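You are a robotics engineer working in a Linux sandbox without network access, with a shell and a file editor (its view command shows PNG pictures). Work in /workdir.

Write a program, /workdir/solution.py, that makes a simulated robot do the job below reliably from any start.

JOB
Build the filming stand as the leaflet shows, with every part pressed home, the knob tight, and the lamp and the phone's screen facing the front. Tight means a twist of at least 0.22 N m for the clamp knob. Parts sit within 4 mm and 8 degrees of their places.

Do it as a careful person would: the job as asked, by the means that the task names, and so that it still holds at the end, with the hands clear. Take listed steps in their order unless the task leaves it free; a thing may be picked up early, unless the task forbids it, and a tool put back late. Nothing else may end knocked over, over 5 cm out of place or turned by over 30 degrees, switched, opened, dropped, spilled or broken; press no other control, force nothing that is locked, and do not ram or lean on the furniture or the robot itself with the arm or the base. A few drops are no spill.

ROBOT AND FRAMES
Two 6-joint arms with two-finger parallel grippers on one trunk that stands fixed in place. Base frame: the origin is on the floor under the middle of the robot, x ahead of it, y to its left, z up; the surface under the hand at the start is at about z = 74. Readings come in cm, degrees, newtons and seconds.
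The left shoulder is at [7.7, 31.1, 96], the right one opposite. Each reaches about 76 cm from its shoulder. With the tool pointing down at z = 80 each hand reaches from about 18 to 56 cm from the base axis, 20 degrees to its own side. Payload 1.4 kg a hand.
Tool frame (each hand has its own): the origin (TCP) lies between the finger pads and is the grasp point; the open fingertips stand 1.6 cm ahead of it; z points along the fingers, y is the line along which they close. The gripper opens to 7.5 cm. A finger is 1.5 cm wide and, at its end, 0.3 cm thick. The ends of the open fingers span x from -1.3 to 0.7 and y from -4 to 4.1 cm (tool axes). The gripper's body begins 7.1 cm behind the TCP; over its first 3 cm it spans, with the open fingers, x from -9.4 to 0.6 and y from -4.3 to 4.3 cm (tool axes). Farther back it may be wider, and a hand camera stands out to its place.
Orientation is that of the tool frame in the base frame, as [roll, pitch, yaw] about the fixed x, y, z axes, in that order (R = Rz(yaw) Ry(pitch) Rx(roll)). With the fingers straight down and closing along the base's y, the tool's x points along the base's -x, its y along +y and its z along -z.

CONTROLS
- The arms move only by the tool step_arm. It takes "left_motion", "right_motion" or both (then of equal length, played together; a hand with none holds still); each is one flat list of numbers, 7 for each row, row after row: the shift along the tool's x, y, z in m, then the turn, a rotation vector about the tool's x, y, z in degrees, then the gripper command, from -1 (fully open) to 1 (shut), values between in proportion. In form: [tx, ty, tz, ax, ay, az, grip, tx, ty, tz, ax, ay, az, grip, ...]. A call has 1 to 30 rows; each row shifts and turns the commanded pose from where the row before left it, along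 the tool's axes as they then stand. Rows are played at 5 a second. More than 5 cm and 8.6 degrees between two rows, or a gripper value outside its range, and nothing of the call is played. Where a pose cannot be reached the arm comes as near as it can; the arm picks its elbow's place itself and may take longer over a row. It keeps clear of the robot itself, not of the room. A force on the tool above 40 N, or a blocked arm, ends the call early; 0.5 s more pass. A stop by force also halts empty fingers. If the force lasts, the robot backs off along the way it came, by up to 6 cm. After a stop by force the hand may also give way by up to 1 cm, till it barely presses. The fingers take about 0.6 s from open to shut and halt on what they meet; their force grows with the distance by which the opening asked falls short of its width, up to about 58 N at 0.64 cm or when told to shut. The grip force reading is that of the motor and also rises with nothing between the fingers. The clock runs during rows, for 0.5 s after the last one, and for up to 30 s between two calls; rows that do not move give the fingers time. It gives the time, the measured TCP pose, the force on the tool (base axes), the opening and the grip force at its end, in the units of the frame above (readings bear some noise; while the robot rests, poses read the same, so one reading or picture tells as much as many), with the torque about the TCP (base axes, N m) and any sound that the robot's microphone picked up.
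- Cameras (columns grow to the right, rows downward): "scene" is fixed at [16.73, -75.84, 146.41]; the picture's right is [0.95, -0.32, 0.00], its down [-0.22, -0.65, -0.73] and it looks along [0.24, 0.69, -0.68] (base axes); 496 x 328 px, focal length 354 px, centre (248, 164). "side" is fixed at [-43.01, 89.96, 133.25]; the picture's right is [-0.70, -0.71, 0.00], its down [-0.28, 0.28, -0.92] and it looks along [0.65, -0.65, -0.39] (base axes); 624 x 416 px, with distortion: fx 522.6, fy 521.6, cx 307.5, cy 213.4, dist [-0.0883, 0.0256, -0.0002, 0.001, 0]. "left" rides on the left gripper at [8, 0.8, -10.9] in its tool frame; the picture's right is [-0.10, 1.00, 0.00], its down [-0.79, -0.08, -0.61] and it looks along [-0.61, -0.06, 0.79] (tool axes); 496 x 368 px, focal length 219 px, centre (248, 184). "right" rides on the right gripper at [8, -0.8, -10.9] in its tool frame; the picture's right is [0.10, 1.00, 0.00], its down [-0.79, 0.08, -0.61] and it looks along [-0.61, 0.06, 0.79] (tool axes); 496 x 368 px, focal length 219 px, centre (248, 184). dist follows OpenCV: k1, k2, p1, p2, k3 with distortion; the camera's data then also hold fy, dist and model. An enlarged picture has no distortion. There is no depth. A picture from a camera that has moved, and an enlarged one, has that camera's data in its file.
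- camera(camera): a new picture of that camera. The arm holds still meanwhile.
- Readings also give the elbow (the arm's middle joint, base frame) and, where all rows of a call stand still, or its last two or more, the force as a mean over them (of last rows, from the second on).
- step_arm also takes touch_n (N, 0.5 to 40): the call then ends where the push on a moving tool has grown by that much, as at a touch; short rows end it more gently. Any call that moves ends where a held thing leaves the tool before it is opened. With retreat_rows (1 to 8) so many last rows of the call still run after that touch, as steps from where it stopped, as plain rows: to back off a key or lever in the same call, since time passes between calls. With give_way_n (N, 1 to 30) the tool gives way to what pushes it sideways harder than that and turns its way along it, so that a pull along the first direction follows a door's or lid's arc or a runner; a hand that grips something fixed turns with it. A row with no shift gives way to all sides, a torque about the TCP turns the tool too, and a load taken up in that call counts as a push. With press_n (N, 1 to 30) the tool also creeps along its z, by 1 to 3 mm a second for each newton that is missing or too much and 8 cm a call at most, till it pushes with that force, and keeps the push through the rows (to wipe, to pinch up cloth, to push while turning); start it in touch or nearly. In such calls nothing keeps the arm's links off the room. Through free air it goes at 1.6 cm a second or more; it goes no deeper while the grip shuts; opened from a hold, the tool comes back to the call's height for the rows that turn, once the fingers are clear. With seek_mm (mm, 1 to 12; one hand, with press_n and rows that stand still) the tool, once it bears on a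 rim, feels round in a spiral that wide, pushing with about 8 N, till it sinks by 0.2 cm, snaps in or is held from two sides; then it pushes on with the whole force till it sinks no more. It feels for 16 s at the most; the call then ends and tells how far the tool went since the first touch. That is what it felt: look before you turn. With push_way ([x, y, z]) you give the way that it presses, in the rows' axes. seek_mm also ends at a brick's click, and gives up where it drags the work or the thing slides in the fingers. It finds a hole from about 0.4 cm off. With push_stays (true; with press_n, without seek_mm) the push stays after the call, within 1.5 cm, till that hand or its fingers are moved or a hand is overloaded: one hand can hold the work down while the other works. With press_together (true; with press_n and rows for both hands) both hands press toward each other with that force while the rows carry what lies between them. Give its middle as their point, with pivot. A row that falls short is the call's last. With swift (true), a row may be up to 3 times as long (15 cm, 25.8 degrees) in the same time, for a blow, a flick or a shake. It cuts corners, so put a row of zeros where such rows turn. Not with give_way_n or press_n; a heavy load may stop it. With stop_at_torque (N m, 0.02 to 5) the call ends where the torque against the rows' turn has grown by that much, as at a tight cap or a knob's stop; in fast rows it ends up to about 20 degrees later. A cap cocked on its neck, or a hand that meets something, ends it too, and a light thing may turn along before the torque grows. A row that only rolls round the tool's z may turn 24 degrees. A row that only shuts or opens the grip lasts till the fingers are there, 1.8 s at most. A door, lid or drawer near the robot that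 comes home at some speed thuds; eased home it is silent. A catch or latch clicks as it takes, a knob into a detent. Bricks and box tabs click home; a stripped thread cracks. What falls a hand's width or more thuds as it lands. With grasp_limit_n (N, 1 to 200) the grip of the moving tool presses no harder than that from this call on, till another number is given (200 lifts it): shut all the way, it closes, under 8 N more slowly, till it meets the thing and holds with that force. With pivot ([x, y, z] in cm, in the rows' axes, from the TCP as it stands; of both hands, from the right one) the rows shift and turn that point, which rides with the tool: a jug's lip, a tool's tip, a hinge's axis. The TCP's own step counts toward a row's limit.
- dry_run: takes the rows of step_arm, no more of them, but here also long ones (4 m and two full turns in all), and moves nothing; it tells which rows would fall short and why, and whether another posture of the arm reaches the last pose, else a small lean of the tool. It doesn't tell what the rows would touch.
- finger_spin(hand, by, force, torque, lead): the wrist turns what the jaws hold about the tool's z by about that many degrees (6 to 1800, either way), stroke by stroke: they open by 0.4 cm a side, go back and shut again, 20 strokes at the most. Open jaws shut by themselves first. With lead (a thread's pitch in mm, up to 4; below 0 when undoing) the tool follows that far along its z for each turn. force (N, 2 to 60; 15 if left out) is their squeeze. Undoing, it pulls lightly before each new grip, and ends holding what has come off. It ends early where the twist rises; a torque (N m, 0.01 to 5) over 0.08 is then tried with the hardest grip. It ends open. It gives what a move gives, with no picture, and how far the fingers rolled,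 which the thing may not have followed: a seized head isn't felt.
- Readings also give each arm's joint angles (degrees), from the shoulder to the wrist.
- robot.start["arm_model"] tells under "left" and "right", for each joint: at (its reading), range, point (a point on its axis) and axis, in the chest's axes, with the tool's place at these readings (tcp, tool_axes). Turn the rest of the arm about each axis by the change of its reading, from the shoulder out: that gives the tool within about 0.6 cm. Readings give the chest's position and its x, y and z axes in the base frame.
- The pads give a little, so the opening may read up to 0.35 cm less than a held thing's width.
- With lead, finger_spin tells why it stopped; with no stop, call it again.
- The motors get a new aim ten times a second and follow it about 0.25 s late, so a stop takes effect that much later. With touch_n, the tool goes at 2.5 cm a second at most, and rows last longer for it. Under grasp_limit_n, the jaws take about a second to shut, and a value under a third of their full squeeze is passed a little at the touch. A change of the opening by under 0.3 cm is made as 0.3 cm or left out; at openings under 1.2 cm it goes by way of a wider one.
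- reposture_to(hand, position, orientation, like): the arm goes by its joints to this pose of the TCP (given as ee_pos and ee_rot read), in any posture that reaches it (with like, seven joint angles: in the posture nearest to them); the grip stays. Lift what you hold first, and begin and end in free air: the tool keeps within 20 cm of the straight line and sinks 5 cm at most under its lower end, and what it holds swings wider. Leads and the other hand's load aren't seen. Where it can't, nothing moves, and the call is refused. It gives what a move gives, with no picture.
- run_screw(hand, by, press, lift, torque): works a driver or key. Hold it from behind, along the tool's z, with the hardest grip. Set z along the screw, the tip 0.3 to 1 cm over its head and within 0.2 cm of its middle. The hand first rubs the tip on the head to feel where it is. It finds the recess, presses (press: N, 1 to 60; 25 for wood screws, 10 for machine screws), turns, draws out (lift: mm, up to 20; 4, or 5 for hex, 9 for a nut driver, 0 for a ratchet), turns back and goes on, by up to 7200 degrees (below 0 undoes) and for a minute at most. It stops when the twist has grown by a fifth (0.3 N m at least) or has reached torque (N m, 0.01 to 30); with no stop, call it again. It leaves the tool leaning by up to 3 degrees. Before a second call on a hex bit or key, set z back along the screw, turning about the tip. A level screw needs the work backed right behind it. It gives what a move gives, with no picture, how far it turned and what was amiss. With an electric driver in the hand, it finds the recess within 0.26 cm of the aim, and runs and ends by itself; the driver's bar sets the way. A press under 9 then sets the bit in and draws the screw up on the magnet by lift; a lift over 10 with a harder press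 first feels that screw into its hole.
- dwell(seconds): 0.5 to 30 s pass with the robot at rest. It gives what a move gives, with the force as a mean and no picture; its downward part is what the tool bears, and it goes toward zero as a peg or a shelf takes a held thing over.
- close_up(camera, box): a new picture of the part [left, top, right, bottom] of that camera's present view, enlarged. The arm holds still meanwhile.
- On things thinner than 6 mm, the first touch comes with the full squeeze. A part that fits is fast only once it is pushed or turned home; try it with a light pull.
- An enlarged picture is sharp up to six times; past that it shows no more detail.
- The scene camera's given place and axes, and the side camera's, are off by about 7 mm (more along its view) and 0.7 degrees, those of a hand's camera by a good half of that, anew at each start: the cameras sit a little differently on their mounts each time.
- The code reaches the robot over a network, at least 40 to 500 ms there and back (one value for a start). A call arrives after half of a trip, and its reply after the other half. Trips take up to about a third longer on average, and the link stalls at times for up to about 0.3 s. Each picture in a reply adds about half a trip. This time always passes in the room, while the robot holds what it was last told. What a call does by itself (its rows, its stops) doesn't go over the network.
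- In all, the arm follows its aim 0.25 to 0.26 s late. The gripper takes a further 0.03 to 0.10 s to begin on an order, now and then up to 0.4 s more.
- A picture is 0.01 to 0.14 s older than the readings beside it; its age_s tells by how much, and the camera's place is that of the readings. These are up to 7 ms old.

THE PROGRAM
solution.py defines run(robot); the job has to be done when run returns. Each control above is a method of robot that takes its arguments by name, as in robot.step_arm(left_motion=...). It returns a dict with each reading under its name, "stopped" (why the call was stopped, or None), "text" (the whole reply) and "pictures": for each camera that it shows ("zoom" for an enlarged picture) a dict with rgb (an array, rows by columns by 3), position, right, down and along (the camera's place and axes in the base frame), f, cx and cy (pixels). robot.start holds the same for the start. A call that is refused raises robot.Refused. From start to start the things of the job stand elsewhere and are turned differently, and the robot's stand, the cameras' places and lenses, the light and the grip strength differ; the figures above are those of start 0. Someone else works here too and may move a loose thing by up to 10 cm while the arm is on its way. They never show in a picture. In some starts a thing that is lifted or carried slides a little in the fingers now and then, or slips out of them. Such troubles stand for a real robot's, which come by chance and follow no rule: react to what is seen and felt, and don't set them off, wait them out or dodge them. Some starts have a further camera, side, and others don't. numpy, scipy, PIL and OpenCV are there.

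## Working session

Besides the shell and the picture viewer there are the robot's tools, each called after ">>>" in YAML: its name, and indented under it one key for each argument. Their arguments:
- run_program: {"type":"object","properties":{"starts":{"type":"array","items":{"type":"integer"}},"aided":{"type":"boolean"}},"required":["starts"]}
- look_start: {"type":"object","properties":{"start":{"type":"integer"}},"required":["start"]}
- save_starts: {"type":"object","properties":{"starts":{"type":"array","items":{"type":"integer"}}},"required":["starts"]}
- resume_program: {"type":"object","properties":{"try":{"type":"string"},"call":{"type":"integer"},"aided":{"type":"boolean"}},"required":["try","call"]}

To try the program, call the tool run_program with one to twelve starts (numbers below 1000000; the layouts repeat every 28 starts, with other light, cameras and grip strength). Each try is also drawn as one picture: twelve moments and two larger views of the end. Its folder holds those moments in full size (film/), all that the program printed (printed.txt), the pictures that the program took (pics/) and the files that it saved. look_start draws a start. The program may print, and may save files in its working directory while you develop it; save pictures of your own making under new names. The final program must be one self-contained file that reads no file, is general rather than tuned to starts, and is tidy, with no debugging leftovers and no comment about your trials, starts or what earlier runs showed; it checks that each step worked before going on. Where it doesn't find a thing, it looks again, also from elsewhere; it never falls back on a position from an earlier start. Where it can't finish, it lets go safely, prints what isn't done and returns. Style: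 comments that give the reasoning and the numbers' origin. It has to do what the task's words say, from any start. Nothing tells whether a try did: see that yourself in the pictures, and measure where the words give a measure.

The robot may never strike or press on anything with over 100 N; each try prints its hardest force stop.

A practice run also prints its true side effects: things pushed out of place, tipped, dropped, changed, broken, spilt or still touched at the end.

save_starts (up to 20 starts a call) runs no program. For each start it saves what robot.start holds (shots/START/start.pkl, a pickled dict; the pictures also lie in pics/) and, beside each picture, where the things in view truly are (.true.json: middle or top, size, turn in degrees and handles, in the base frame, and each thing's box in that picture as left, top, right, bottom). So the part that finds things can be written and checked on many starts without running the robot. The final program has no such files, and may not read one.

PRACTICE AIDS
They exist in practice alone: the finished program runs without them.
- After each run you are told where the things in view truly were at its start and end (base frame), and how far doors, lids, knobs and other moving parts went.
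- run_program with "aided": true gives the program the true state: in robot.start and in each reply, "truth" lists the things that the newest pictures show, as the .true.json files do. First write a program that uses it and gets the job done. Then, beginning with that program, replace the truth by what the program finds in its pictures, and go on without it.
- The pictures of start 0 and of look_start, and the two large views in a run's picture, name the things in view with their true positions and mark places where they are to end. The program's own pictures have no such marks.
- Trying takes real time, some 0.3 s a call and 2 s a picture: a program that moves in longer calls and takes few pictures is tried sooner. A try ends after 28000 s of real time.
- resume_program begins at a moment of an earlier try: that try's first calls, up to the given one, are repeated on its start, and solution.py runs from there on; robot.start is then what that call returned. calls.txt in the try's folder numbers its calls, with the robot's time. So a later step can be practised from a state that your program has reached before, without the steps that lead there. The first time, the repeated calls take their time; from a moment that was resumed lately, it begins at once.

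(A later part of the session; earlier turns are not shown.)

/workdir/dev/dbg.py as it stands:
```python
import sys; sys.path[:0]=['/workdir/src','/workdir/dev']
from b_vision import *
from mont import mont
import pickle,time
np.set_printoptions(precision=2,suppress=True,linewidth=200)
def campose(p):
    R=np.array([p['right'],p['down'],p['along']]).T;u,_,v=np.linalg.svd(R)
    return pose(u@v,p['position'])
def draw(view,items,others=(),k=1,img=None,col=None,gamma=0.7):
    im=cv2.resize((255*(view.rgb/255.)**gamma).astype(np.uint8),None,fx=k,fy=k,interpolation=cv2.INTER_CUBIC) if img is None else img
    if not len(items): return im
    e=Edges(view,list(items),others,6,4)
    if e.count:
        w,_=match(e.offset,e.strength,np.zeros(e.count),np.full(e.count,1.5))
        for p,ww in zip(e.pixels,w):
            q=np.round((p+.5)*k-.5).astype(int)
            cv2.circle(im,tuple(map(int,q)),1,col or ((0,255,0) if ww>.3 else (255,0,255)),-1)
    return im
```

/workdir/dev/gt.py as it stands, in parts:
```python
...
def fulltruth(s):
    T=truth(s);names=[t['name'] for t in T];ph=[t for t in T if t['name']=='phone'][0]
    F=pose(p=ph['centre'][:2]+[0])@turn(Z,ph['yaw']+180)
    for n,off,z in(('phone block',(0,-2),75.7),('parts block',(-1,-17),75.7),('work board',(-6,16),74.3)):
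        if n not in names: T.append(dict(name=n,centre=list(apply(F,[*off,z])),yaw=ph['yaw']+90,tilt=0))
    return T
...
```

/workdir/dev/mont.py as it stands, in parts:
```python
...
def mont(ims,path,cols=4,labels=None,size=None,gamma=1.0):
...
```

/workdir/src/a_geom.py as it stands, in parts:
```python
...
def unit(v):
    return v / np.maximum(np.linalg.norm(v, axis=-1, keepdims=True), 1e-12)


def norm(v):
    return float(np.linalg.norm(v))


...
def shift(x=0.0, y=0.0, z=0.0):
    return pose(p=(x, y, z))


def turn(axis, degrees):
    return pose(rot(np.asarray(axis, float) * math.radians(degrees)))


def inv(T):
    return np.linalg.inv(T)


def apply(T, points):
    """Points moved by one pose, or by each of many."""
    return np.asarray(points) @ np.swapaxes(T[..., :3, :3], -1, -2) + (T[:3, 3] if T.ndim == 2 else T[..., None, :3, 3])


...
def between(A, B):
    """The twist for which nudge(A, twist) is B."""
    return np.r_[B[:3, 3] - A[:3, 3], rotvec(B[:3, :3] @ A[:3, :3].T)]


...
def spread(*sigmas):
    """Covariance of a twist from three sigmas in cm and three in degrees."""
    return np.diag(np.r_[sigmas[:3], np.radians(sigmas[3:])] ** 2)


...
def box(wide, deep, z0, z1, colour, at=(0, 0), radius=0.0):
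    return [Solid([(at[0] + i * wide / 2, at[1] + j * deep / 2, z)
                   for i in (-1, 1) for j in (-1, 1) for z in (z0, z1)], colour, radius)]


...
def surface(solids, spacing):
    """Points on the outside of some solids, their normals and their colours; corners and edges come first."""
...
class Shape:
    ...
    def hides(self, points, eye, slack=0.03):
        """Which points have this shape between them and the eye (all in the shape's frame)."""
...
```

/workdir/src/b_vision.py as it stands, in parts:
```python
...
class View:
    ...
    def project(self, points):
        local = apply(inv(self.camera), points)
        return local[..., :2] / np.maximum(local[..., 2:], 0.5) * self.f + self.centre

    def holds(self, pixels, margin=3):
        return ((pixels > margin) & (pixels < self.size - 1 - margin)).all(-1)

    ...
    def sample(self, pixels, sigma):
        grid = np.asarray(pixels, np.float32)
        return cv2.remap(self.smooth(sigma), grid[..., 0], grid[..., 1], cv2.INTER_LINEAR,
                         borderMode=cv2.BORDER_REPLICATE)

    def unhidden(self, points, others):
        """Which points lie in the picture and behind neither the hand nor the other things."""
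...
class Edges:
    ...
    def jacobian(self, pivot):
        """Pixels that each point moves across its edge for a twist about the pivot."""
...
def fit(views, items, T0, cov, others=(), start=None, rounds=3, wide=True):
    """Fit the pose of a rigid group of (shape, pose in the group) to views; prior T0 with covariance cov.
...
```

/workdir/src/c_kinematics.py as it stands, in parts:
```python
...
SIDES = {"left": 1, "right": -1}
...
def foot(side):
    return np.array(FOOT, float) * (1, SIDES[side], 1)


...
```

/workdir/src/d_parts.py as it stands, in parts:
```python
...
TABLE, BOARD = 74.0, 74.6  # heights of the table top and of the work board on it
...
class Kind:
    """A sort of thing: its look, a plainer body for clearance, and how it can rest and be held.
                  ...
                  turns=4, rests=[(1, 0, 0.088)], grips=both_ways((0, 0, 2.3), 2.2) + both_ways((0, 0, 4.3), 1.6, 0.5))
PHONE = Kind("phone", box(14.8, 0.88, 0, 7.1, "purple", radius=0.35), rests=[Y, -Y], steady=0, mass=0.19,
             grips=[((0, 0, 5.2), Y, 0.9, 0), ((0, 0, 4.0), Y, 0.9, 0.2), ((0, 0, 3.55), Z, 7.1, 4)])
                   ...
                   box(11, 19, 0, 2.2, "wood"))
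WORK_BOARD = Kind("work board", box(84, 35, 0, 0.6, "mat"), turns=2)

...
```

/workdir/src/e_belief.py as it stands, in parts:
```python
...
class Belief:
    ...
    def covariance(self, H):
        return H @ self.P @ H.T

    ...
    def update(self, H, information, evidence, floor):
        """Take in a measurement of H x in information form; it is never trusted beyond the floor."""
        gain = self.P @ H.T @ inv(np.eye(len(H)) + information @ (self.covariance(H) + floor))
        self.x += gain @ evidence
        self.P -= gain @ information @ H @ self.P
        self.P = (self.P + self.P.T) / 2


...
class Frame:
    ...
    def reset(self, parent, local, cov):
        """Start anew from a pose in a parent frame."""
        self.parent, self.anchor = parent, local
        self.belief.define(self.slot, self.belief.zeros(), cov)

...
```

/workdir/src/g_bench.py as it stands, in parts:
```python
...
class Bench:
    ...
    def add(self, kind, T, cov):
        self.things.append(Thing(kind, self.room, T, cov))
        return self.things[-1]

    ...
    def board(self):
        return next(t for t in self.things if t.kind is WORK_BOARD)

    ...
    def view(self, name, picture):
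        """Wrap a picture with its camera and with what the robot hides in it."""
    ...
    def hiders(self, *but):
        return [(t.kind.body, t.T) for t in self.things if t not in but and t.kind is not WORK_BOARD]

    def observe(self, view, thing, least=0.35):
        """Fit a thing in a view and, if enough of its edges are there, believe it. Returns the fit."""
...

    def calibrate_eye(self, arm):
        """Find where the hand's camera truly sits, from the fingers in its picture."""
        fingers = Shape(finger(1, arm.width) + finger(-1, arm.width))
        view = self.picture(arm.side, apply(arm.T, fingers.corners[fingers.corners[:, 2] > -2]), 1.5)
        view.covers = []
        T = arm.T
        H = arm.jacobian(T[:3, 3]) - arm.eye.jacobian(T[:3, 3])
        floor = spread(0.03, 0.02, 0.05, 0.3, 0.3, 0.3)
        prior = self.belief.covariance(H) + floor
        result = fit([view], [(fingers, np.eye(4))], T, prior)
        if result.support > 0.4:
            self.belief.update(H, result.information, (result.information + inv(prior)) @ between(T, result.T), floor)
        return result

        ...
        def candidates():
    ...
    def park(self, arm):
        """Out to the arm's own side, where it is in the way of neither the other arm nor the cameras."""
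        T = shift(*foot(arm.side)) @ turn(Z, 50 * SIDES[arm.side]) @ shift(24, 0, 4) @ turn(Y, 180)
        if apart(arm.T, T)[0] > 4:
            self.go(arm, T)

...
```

```bash
cd /workdir; cat > dev/load.py <<'E'
from offline import *
import d_parts,glob
KINDS={k.name:k for k in vars(d_parts).values() if isinstance(k,Kind)}
class Dummy:
    class Refused(Exception): pass
def load(path):
    class Un(pickle.Unpickler):
        def persistent_load(s,p): return KINDS[p[1]] if p[0]=='kind' else Dummy()
    return Un(open(path,'rb')).load()[0]
def surveyed(n): return load(sorted(glob.glob(f'/workdir/runs/*_start{n}/cp*.pkl'))[0])
E
grep -c . runs/019*/log.txt | tr '\n' ' '; ./py - <<'E'
from load import *
b,V=surveyed(33)
mont([v.rgb for v in V],'v/a.png',4,size=(496,350),labels=[round(v.f) for v in V])
E
```

```text
runs/019_start28/log.txt:11 runs/019_start29/log.txt:11 runs/019_start30/log.txt:11 runs/019_start31/log.txt:11 runs/019_start32/log.txt:11 runs/019_start33/log.txt:11 runs/019_start34/log.txt:11 runs/019_start35/log.txt:11 runs/019_start36/log.txt:11 runs/019_start37/log.txt:11 runs/019_start38/log.txt:11 runs/019_start39/log.txt:11 
```

View /workdir/v/a.png

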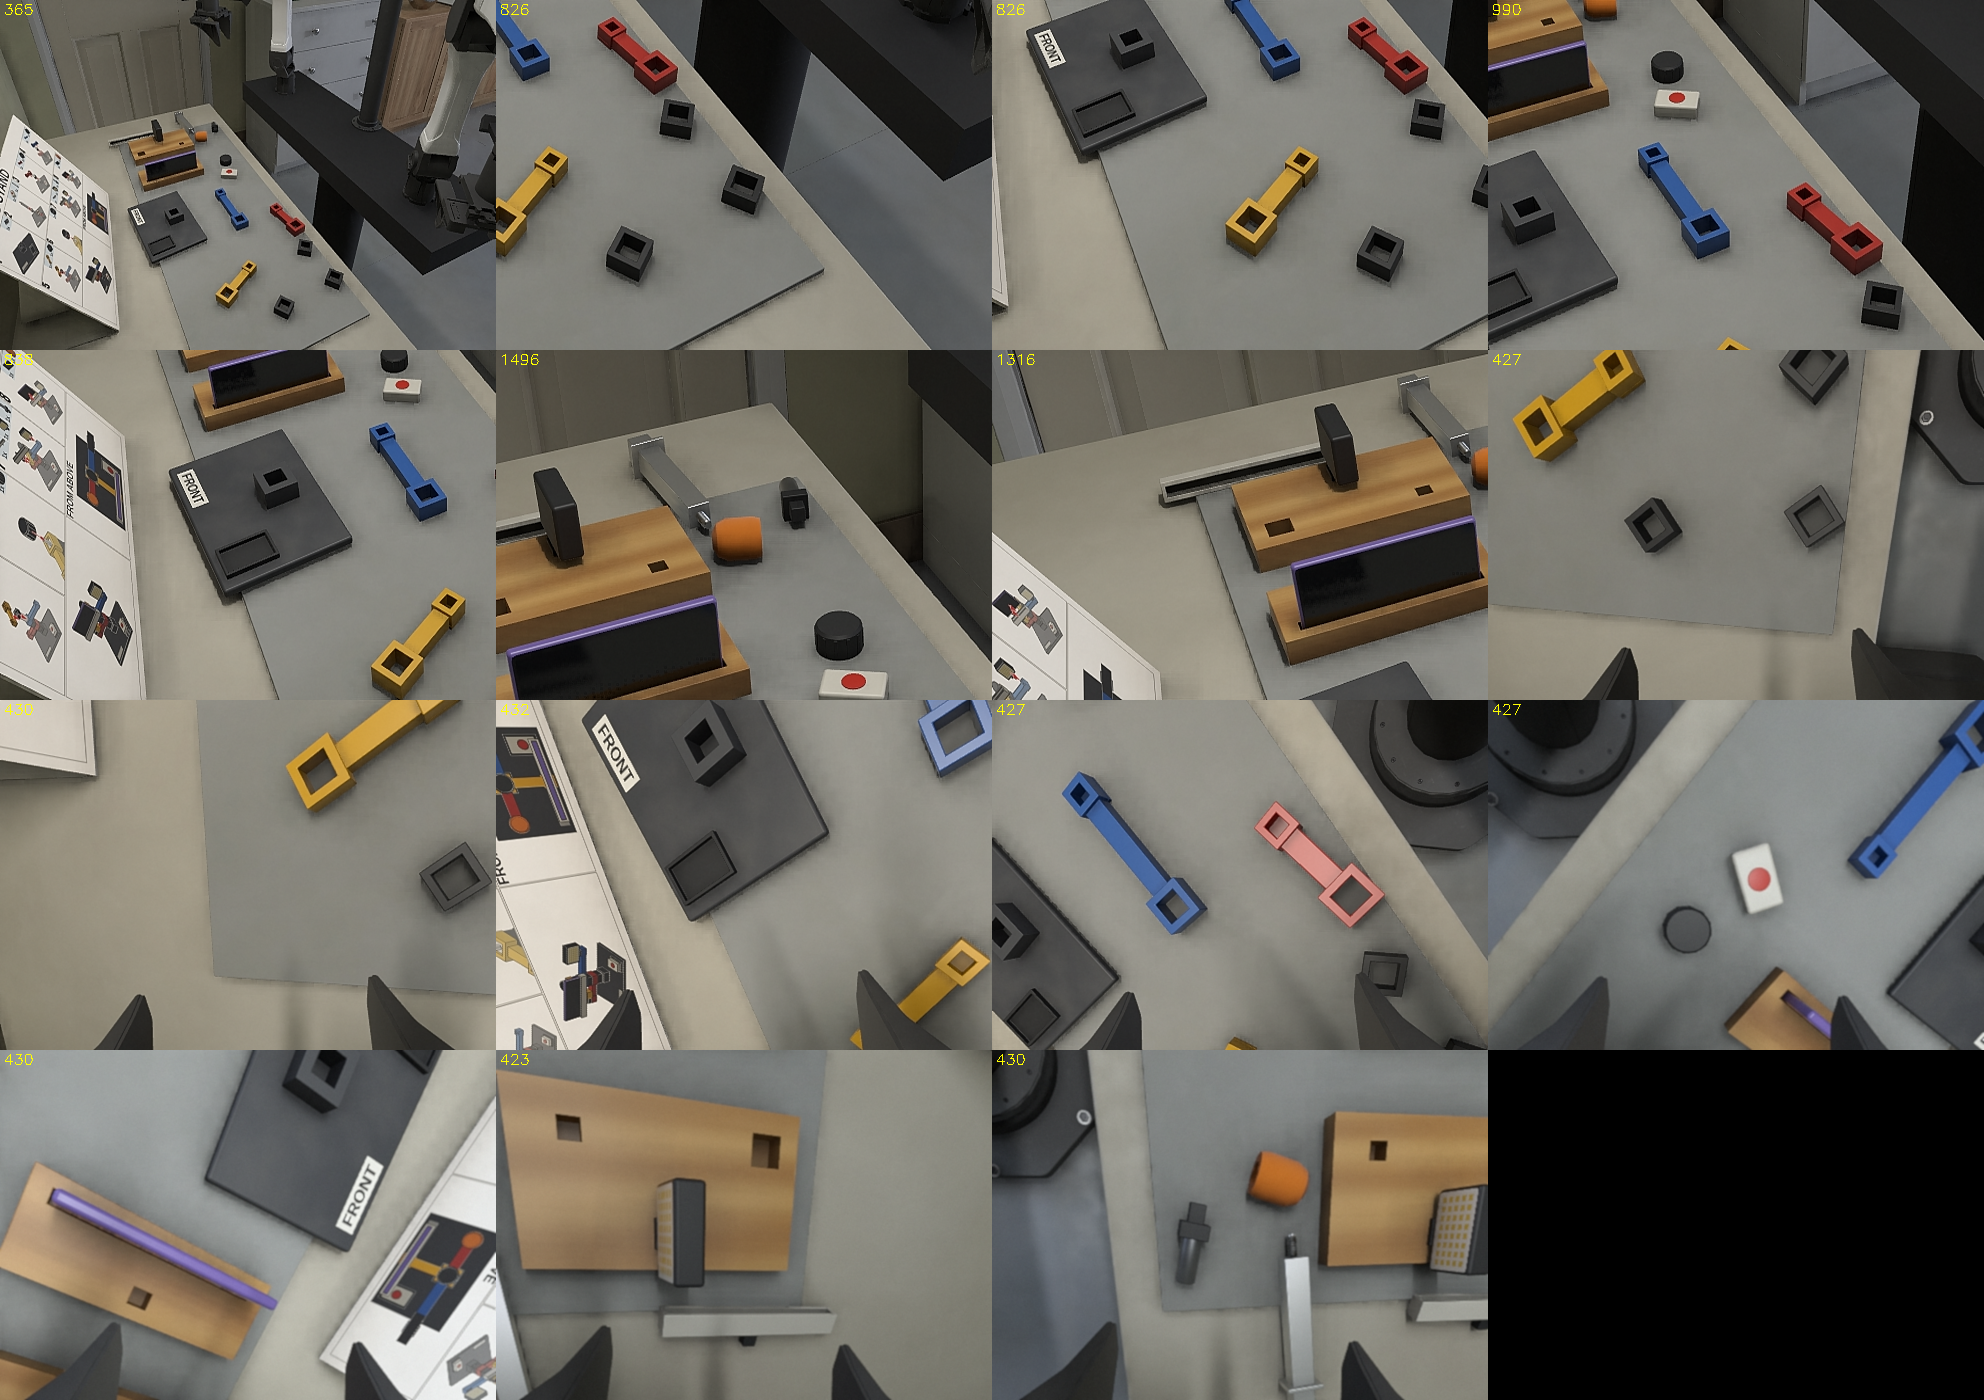

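```bash
cd /workdir; ./py - <<'E'
from load import *
ims=[];L=[]
for n in range(28,40):
    b,V=surveyed(n);ims+=[V[0].rgb,V[6].rgb];L+=[f'{n} {V[0].camera[:3,3].round()}','']
mont(ims,'v/a.png',6,size=(330,220),labels=L)
E
```

```text
(no output)
```

View /workdir/v/a.png

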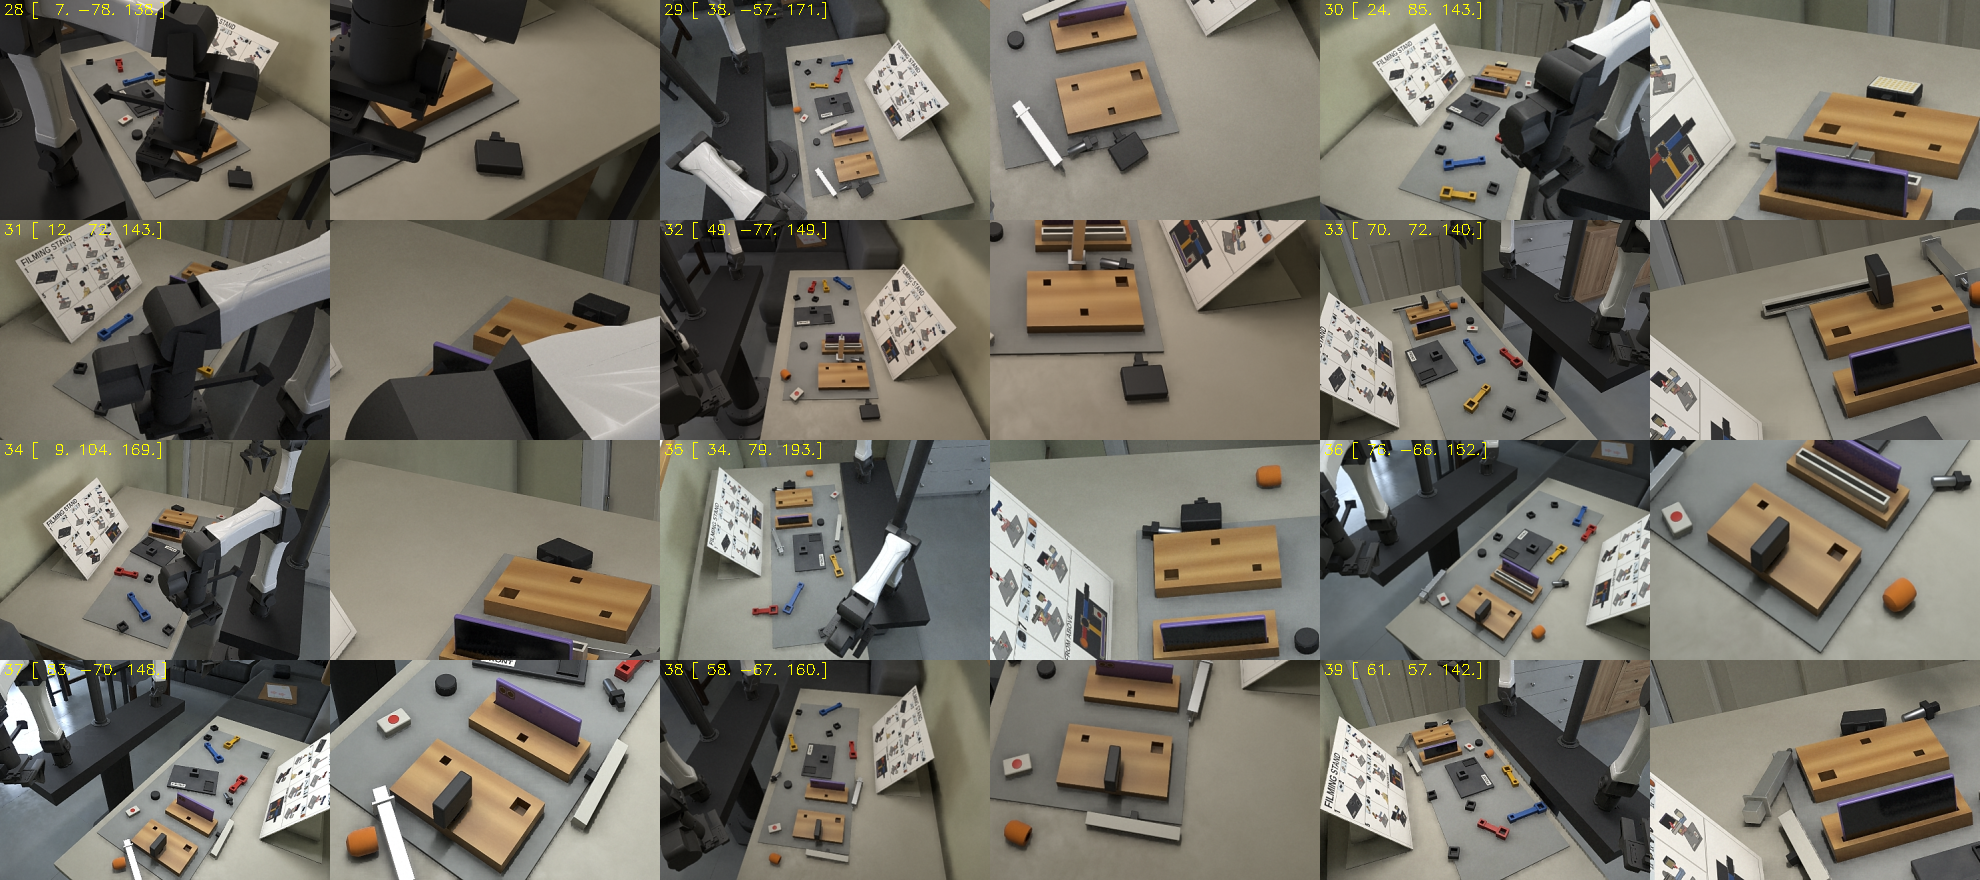

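```bash
cd /workdir
./py - <<'E'
s=open('src/d_parts.py').read()
s=s.replace('''PHONE = Kind("phone", box(14.8, 0.88, 0, 7.1, "purple", radius=0.35), rests''','''PHONE = Kind("phone", box(14.8, 0.88, 0, 7.1, "purple", radius=0.35) + box(14.1, 0.02, 0.35, 6.75, "black", (0, -0.45)),
             box(14.8, 0.9, 0, 7.1, "purple"), rests''')
s=s.replace('''WORK_BOARD = Kind(''','''LEAFLET = Kind("leaflet", box(42, 0.1, 0, 29.7, "white"), box(44, 2, -1, 30.7, "white"), rests=[(0, 0.5, -0.866)])
WORK_BOARD = Kind(''')
open('src/d_parts.py','w').write(s)
s=open('src/g_bench.py').read()
s=s.replace('''        T = shift(*foot(arm.side)) @ turn(Z, 50 * SIDES[arm.side]) @ shift(24, 0, 4) @ turn(Y, 180)''','''        T = shift(*foot(arm.side)) @ turn(Z, 85 * SIDES[arm.side]) @ shift(22, 0, 4) @ turn(Y, 180)''')
s=s.replace('''    def calibrate_eye(self, arm):''','''    def align(self, view, things):
        """Find a camera that may be some cm off, from known things taken as one rigid group."""
        view.camera = view.eye.T
        centre = view.ground(view.size / 2, BOARD)
        H = min(things, key=lambda t: norm(t.middle - centre)).jacobian(centre) - view.eye.jacobian(centre)
        floor = spread(0.25, 0.25, 0.4, 0.7, 0.7, 0.5)
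        prior = self.belief.covariance(H) + floor
        result = fit([view], [(t.kind.shape, shift(*-centre) @ t.T) for t in things], shift(*centre), prior)
        if result.support >= 0.3:
            self.belief.update(H, result.information, (result.information + inv(prior)) @ between(shift(*centre), result.T), floor)
        return result

    def calibrate_eye(self, arm):''')
open('src/g_bench.py','w').write(s)
s=open('src/b_vision.py').read()
s=s.replace('''    def holds(self''','''    def ground(self, pixels, height):
        """Where the pixels' rays meet level planes."""
        rays = np.concatenate([(pixels - self.centre) / self.f, np.ones(pixels.shape[:-1] + (1,))], -1) @ self.camera[:3, :3].T
        return self.camera[:3, 3] + rays * ((height - self.camera[2, 3]) / np.minimum(rays[..., 2], -0.02))[..., None]

    def holds(self''')
open('src/b_vision.py','w').write(s)
E
cat > dev/cstat.py <<'E'
from load import *
def inview(v,t,m=-30): return v.holds(v.project(apply(v and t.T,t.kind.probes)),m).mean()>.15
rows=[]
for n in range(28,40):
    b,V=surveyed(n);t0=time.time()
    for t in fulltruth(n%28):
        k=NAMES[t['name']];C=candidates(t);th=b.add(k,C[0],spread(.1,.1,.05,.5,.5,1));th.cands=C
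    sure=[t for t in b.things if len(t.cands)==1];o=[]
    for v in V:
        v.camera=v.eye.T;vis=[t for t in sure if inview(v,t) or t.kind is WORK_BOARD]
        f=b.align(v,vis);o.append(round(f.support,2))
        for t in vis: b.observe(v,t)
    for v in V: v.camera=v.eye.T
    print(n,o,round(time.time()-t0));o=[]
    for t in b.things:
        vs=[v for v in V[1:] if inview(v,t,0)];others=[(u.kind.shape,u.T) for u in b.things if u is not t and u.kind is not WORK_BOARD]
        if t.kind is WORK_BOARD: vs=V[1:]
        F=max([fit(vs,[(t.kind.shape,np.eye(4))],C,spread(.2,.2,.1,2,2,3),others) for C in (t.cands if len(t.cands)>1 else [t.T])],key=lambda f:f.support)
        t.reset(b.room,F.T,np.eye(6)*1e-4);o.append(f'{t.name[:7]} {F.support:.2f}')
        p,nn,col=surface(t.kind.shape.solids,max(.37,t.kind.shape.reach/25))
        near=cKDTree(t.kind.shape.point).query(p)[0]>.17;p,nn,col=p[near],nn[near],col[near]
        for v in vs:
            eye=apply(inv(t.T),v.camera[:3,3]);ok=((unit(eye-p)*nn).sum(1)>.3)&~t.kind.shape.hides(p+.02*nn,eye)
            P=apply(t.T,p);ok&=v.unhidden(P,others)
            B=apply(b.board.T,[(x,y,.6) for x in range(-40,41,2) for y in range(-16,17,2)]);B=B[v.unhidden(B,b.hiders())]
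            if len(B)<10 or not ok.any() or F.support<.45: continue
            ref=np.median(v.sample(v.project(B)[None],1.)[0],0);c=v.sample(v.project(P[ok])[None],1.)[0]
            rows+=[(t.name,cc,*(x/ref),*ref,v.f>600) for cc,x in zip(col[ok],c)]
    print('   ',*o)
pickle.dump(rows,open('dev/cstat.pkl','wb'))
E
./py dev/cstat.py
```

```text
28 [0.57, 0.67, 0.82, 0.61, 0.64, 0.67, 0.77, 0.59, 0.57, 0.54, 0.64, 0.63, 0.68, 0.77, 0.72] 2
    base 0.63 sleeve 0.52 short a 0.75 sleeve 0.71 long ar 0.74 sleeve 0.70 medium  0.56 phone 0.67 shutter 0.54 column 0.59 clamp k 0.80 microph 0.68 windscr 0.52 lamp 0.74 cradle 0.75 phone b 0.80 parts b 0.78 work bo 0.56
29 [0.59, 0.66, 0.67, 0.64, 0.68, 0.67, 0.66, 0.56, 0.58, 0.59, 0.59, 0.55, 0.6, 0.75, 0.7] 2
    base 0.69 sleeve 0.69 short a 0.68 sleeve 0.69 long ar 0.69 sleeve 0.68 medium  0.68 phone 0.60 shutter 0.57 column 0.66 clamp k 0.76 microph 0.63 windscr 0.27 lamp 0.73 cradle 0.66 parts b 0.78 phone b 0.75 work bo 0.39
30 [0.56, 0.64, 0.67, 0.69, 0.66, 0.79, 0.76, 0.5, 0.59, 0.68, 0.6, 0.59, 0.72, 0.63, 0.62] 2
    base 0.68 sleeve 0.72 short a 0.64 sleeve 0.72 long ar 0.69 sleeve 0.71 medium  0.61 phone 0.62 shutter 0.67 column 0.59 clamp k 0.72 microph 0.67 windscr 0.52 lamp 0.63 cradle 0.67 work bo 0.46 phone b 0.76 parts b 0.83
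31 [0.51, 0.67, 0.67, 0.65, 0.7, 0.66, 0.69, 0.59, 0.62, 0.69, 0.66, 0.53, 0.56, 0.68, 0.65] 2
    base 0.70 sleeve 0.74 short a 0.66 sleeve 0.66 long ar 0.72 sleeve 0.72 medium  0.76 phone 0.57 shutter 0.62 column 0.65 clamp k 0.70 microph 0.64 windscr 0.48 lamp 0.68 cradle 0.93 work bo 0.49 phone b 0.68 parts b 0.79
32 [0.61, 0.61, 0.67, 0.66, 0.6, 0.65, 0.71, 0.57, 0.62, 0.58, 0.7, 0.51, 0.71, 0.62] 2
    base 0.70 sleeve 0.70 short a 0.68 sleeve 0.70 long ar 0.65 sleeve 0.76 medium  0.69 phone 0.72 shutter 0.62 column 0.64 clamp k 0.76 microph 0.63 windscr 0.62 lamp 0.79 cradle 0.70 parts b 0.84 phone b 0.71 work bo 0.48
33 [0.62, 0.7, 0.66, 0.7, 0.67, 0.65, 0.76, 0.43, 0.56, 0.65, 0.63, 0.55, 0.51, 0.66, 0.57] 2
    base 0.64 sleeve 0.82 short a 0.70 sleeve 0.71 long ar 0.70 sleeve 0.76 medium  0.67 phone 0.58 shutter 0.67 column 0.54 clamp k 0.72 microph 0.62 windscr 0.52 lamp 0.72 cradle 0.53 work bo 0.52 phone b 0.74 parts b 0.84
34 [0.59, 0.67, 0.7, 0.67, 0.68, 0.74, 0.71, 0.57, 0.59, 0.64, 0.67, 0.64, 0.49, 0.71, 0.62] 2
    base 0.67 sleeve 0.75 short a 0.70 sleeve 0.73 long ar 0.63 sleeve 0.70 medium  0.68 phone 0.63 shutter 0.61 column 0.70 clamp k 0.75 microph 0.58 windscr 0.66 lamp 0.69 cradle 0.44 work bo 0.55 phone b 0.77 parts b 0.86
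35 [0.56, 0.56, 0.52, 0.66, 0.69, 0.66, 0.74, 0.29, 0.61, 0.67, 0.73, 0.69, 0.57, 0.74, 0.68] 2
    base 0.73 sleeve 0.57 short a 0.60 sleeve 0.73 long ar 0.66 sleeve 0.68 medium  0.69 phone 0.62 shutter 0.57 column 0.67 clamp k 0.78 microph 0.66 windscr 0.51 lamp 0.81 cradle 0.92 phone b 0.75 parts b 0.87 work bo 0.43
36 [0.52, 0.62, 0.64, 0.63, 0.64, 0.68, 0.68, 0.35, 0.6, 0.63, 0.66, 0.6, 0.59, 0.71, 0.6] 2
    base 0.68 sleeve 0.67 short a 0.67 sleeve 0.67 long ar 0.67 sleeve 0.66 medium  0.61 phone 0.66 shutter 0.60 column 0.66 clamp k 0.77 microph 0.58 windscr 0.52 lamp 0.72 cradle 0.73 parts b 0.75 phone b 0.74 work bo 0.51
37 [0.64, 0.68, 0.69, 0.69, 0.7, 0.76, 0.71, 0.56, 0.67, 0.64, 0.67, 0.53, 0.62, 0.72, 0.64] 2
    base 0.70 sleeve 0.69 short a 0.68 sleeve 0.69 long ar 0.70 sleeve 0.79 medium  0.71 phone 0.68 shutter 0.70 column 0.67 clamp k 0.81 microph 0.63 windscr 0.59 lamp 0.75 cradle 0.81 phone b 0.78 parts b 0.82 work bo 0.56
38 [0.61, 0.63, 0.69, 0.68, 0.7, 0.7, 0.7, 0.48, 0.54, 0.66, 0.65, 0.64, 0.53, 0.75, 0.66] 2
    base 0.72 sleeve 0.66 short a 0.69 sleeve 0.68 long ar 0.63 sleeve 0.62 medium  0.74 phone 0.81 shutter 0.64 column 0.28 clamp k 0.79 microph 0.67 windscr 0.50 lamp 0.74 cradle 0.79 phone b 0.79 parts b 0.80 work bo 0.44
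39 [0.57, 0.64, 0.66, 0.68, 0.66, 0.68, 0.71, 0.62, 0.59, 0.64, 0.69, 0.62, 0.51, 0.7, 0.61] 2
    base 0.65 sleeve 0.78 short a 0.67 sleeve 0.75 long ar 0.68 sleeve 0.80 medium  0.71 phone 0.51 shutter 0.64 column 0.54 clamp k 0.75 microph 0.68 windscr 0.64 lamp 0.69 cradle 0.68 work bo 0.51 phone b 0.77 parts b 0.85
```

```bash
cd /workdir; ./py - <<'E'
import pickle,numpy as np,cv2
np.set_printoptions(precision=2,suppress=True,linewidth=200)
R=pickle.load(open('dev/cstat.pkl','rb'))
A=np.array([r[2:] for r in R],float);K=np.array([r[1] for r in R]);N=np.array([r[0] for r in R])
hsv=cv2.cvtColor(A[None,:,:3].astype(np.float32),cv2.COLOR_RGB2HSV)[0]
print('ref',np.percentile(A[:,4],[0,5,50,95,100]),np.percentile(A[:,3]/A[:,5],[0,5,50,95,100]))
for n,k in sorted(set(zip(N,K)),key=lambda e:e[1]):
    m=(K==k)&(N==n);h=hsv[m];H=(h[:,0]+60)%360-60
    q=[3,15,50,85,97]
    print(f'{n[:10]:10} {k:6} {m.sum():6} H',np.percentile(H,q).round(),'S',np.percentile(h[:,1],q),'V',np.percentile(h[:,2],q))
E
```

```text
ref [ 87.19 111.7  132.46 156.17 163.23] [0.89 0.96 1.04 1.12 1.16]
sleeve     black    8909 H [-25.  39. 210. 250. 275.] S [0.01 0.02 0.04 0.07 0.13] V [0.06 0.11 0.2  0.44 0.58]
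clamp knob black    3323 H [ 21. 105. 232. 255. 270.] S [0.01 0.02 0.03 0.05 0.08] V [0.13 0.18 0.45 0.58 0.64]
microphone black    1244 H [  3.  50. 227. 250. 269.] S [0.01 0.02 0.04 0.07 0.15] V [0.15 0.2  0.41 0.55 0.77]
lamp       black    9504 H [  5.  33. 212. 249. 273.] S [0.01 0.02 0.04 0.2  0.35] V [0.15 0.22 0.35 0.49 0.62]
cradle     black     267 H [-17.  38. 223. 254. 266.] S [0.01 0.02 0.03 0.05 0.1 ] V [0.13 0.17 0.38 0.59 0.71]
phone      black   14176 H [  6.  30. 149. 237. 264.] S [0.01 0.02 0.1  0.58 0.71] V [0.08 0.13 0.22 0.44 0.59]
long arm   blue    15690 H [219. 219. 220. 222. 225.] S [0.31 0.47 0.61 0.67 0.77] V [0.3  0.44 1.09 1.24 1.44]
base       dark    56688 H [202. 225. 235. 245. 258.] S [0.02 0.04 0.05 0.07 0.09] V [0.17 0.43 0.59 0.67 0.79]
parts bloc hole      855 H [23. 26. 29. 31. 32.] S [0.28 0.36 0.62 0.74 0.88] V [0.2  0.29 0.47 0.7  0.92]
phone bloc hole      372 H [ -4.  24.  29. 256. 260.] S [0.23 0.31 0.46 0.77 0.86] V [0.19 0.26 0.51 1.22 1.43]
lamp       led       907 H [27. 32. 39. 44. 46.] S [0.09 0.16 0.24 0.4  0.53] V [0.91 1.   1.2  1.9  2.03]
cradle     light   11490 H [23. 30. 35. 43. 61.] S [0.03 0.04 0.06 0.25 0.32] V [0.38 0.54 0.87 1.51 1.61]
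microphone metal      32 H [  7. 204. 218. 221. 238.] S [0.03 0.04 0.06 0.07 0.07] V [0.49 0.53 0.56 0.61 0.68]
column     metal    8141 H [-44.  30. 168. 249. 281.] S [0.   0.01 0.02 0.06 0.48] V [0.59 0.76 1.02 1.71 2.33]
windscreen orange   1533 H [21. 23. 25. 26. 27.] S [0.58 0.67 0.76 0.79 0.85] V [0.3  0.62 1.25 1.46 1.66]
phone      purple  14050 H [-48. -42.  -4. 263. 285.] S [0.16 0.27 0.31 0.39 0.44] V [0.25 0.33 0.44 1.02 1.32]
short arm  red      7937 H [-0.  1.  3.  3.  5.] S [0.32 0.51 0.64 0.71 0.83] V [0.28 0.42 0.74 1.29 1.5 ]
shutter re red       477 H [1. 1. 2. 4. 5.] S [0.42 0.49 0.6  0.74 0.77] V [1.17 1.23 1.32 1.49 1.55]
shutter re white    2942 H [16. 26. 35. 47. 58.] S [0.02 0.03 0.04 0.08 0.13] V [0.43 0.52 1.39 1.54 1.64]
base       white    1766 H [-38.   8.  28.  43. 264.] S [0.01 0.01 0.02 0.03 0.05] V [0.35 0.9  1.38 1.6  1.75]
phone bloc wood    34973 H [26. 28. 30. 32. 34.] S [0.25 0.39 0.46 0.51 0.54] V [0.38 0.46 0.93 1.27 1.41]
parts bloc wood    54769 H [28. 30. 31. 33. 34.] S [0.34 0.38 0.47 0.53 0.55] V [0.36 0.68 1.29 1.44 1.59]
medium arm yellow   8892 H [35. 37. 40. 42. 43.] S [0.39 0.54 0.71 0.82 0.9 ] V [0.37 0.53 1.37 1.55 1.74]
```

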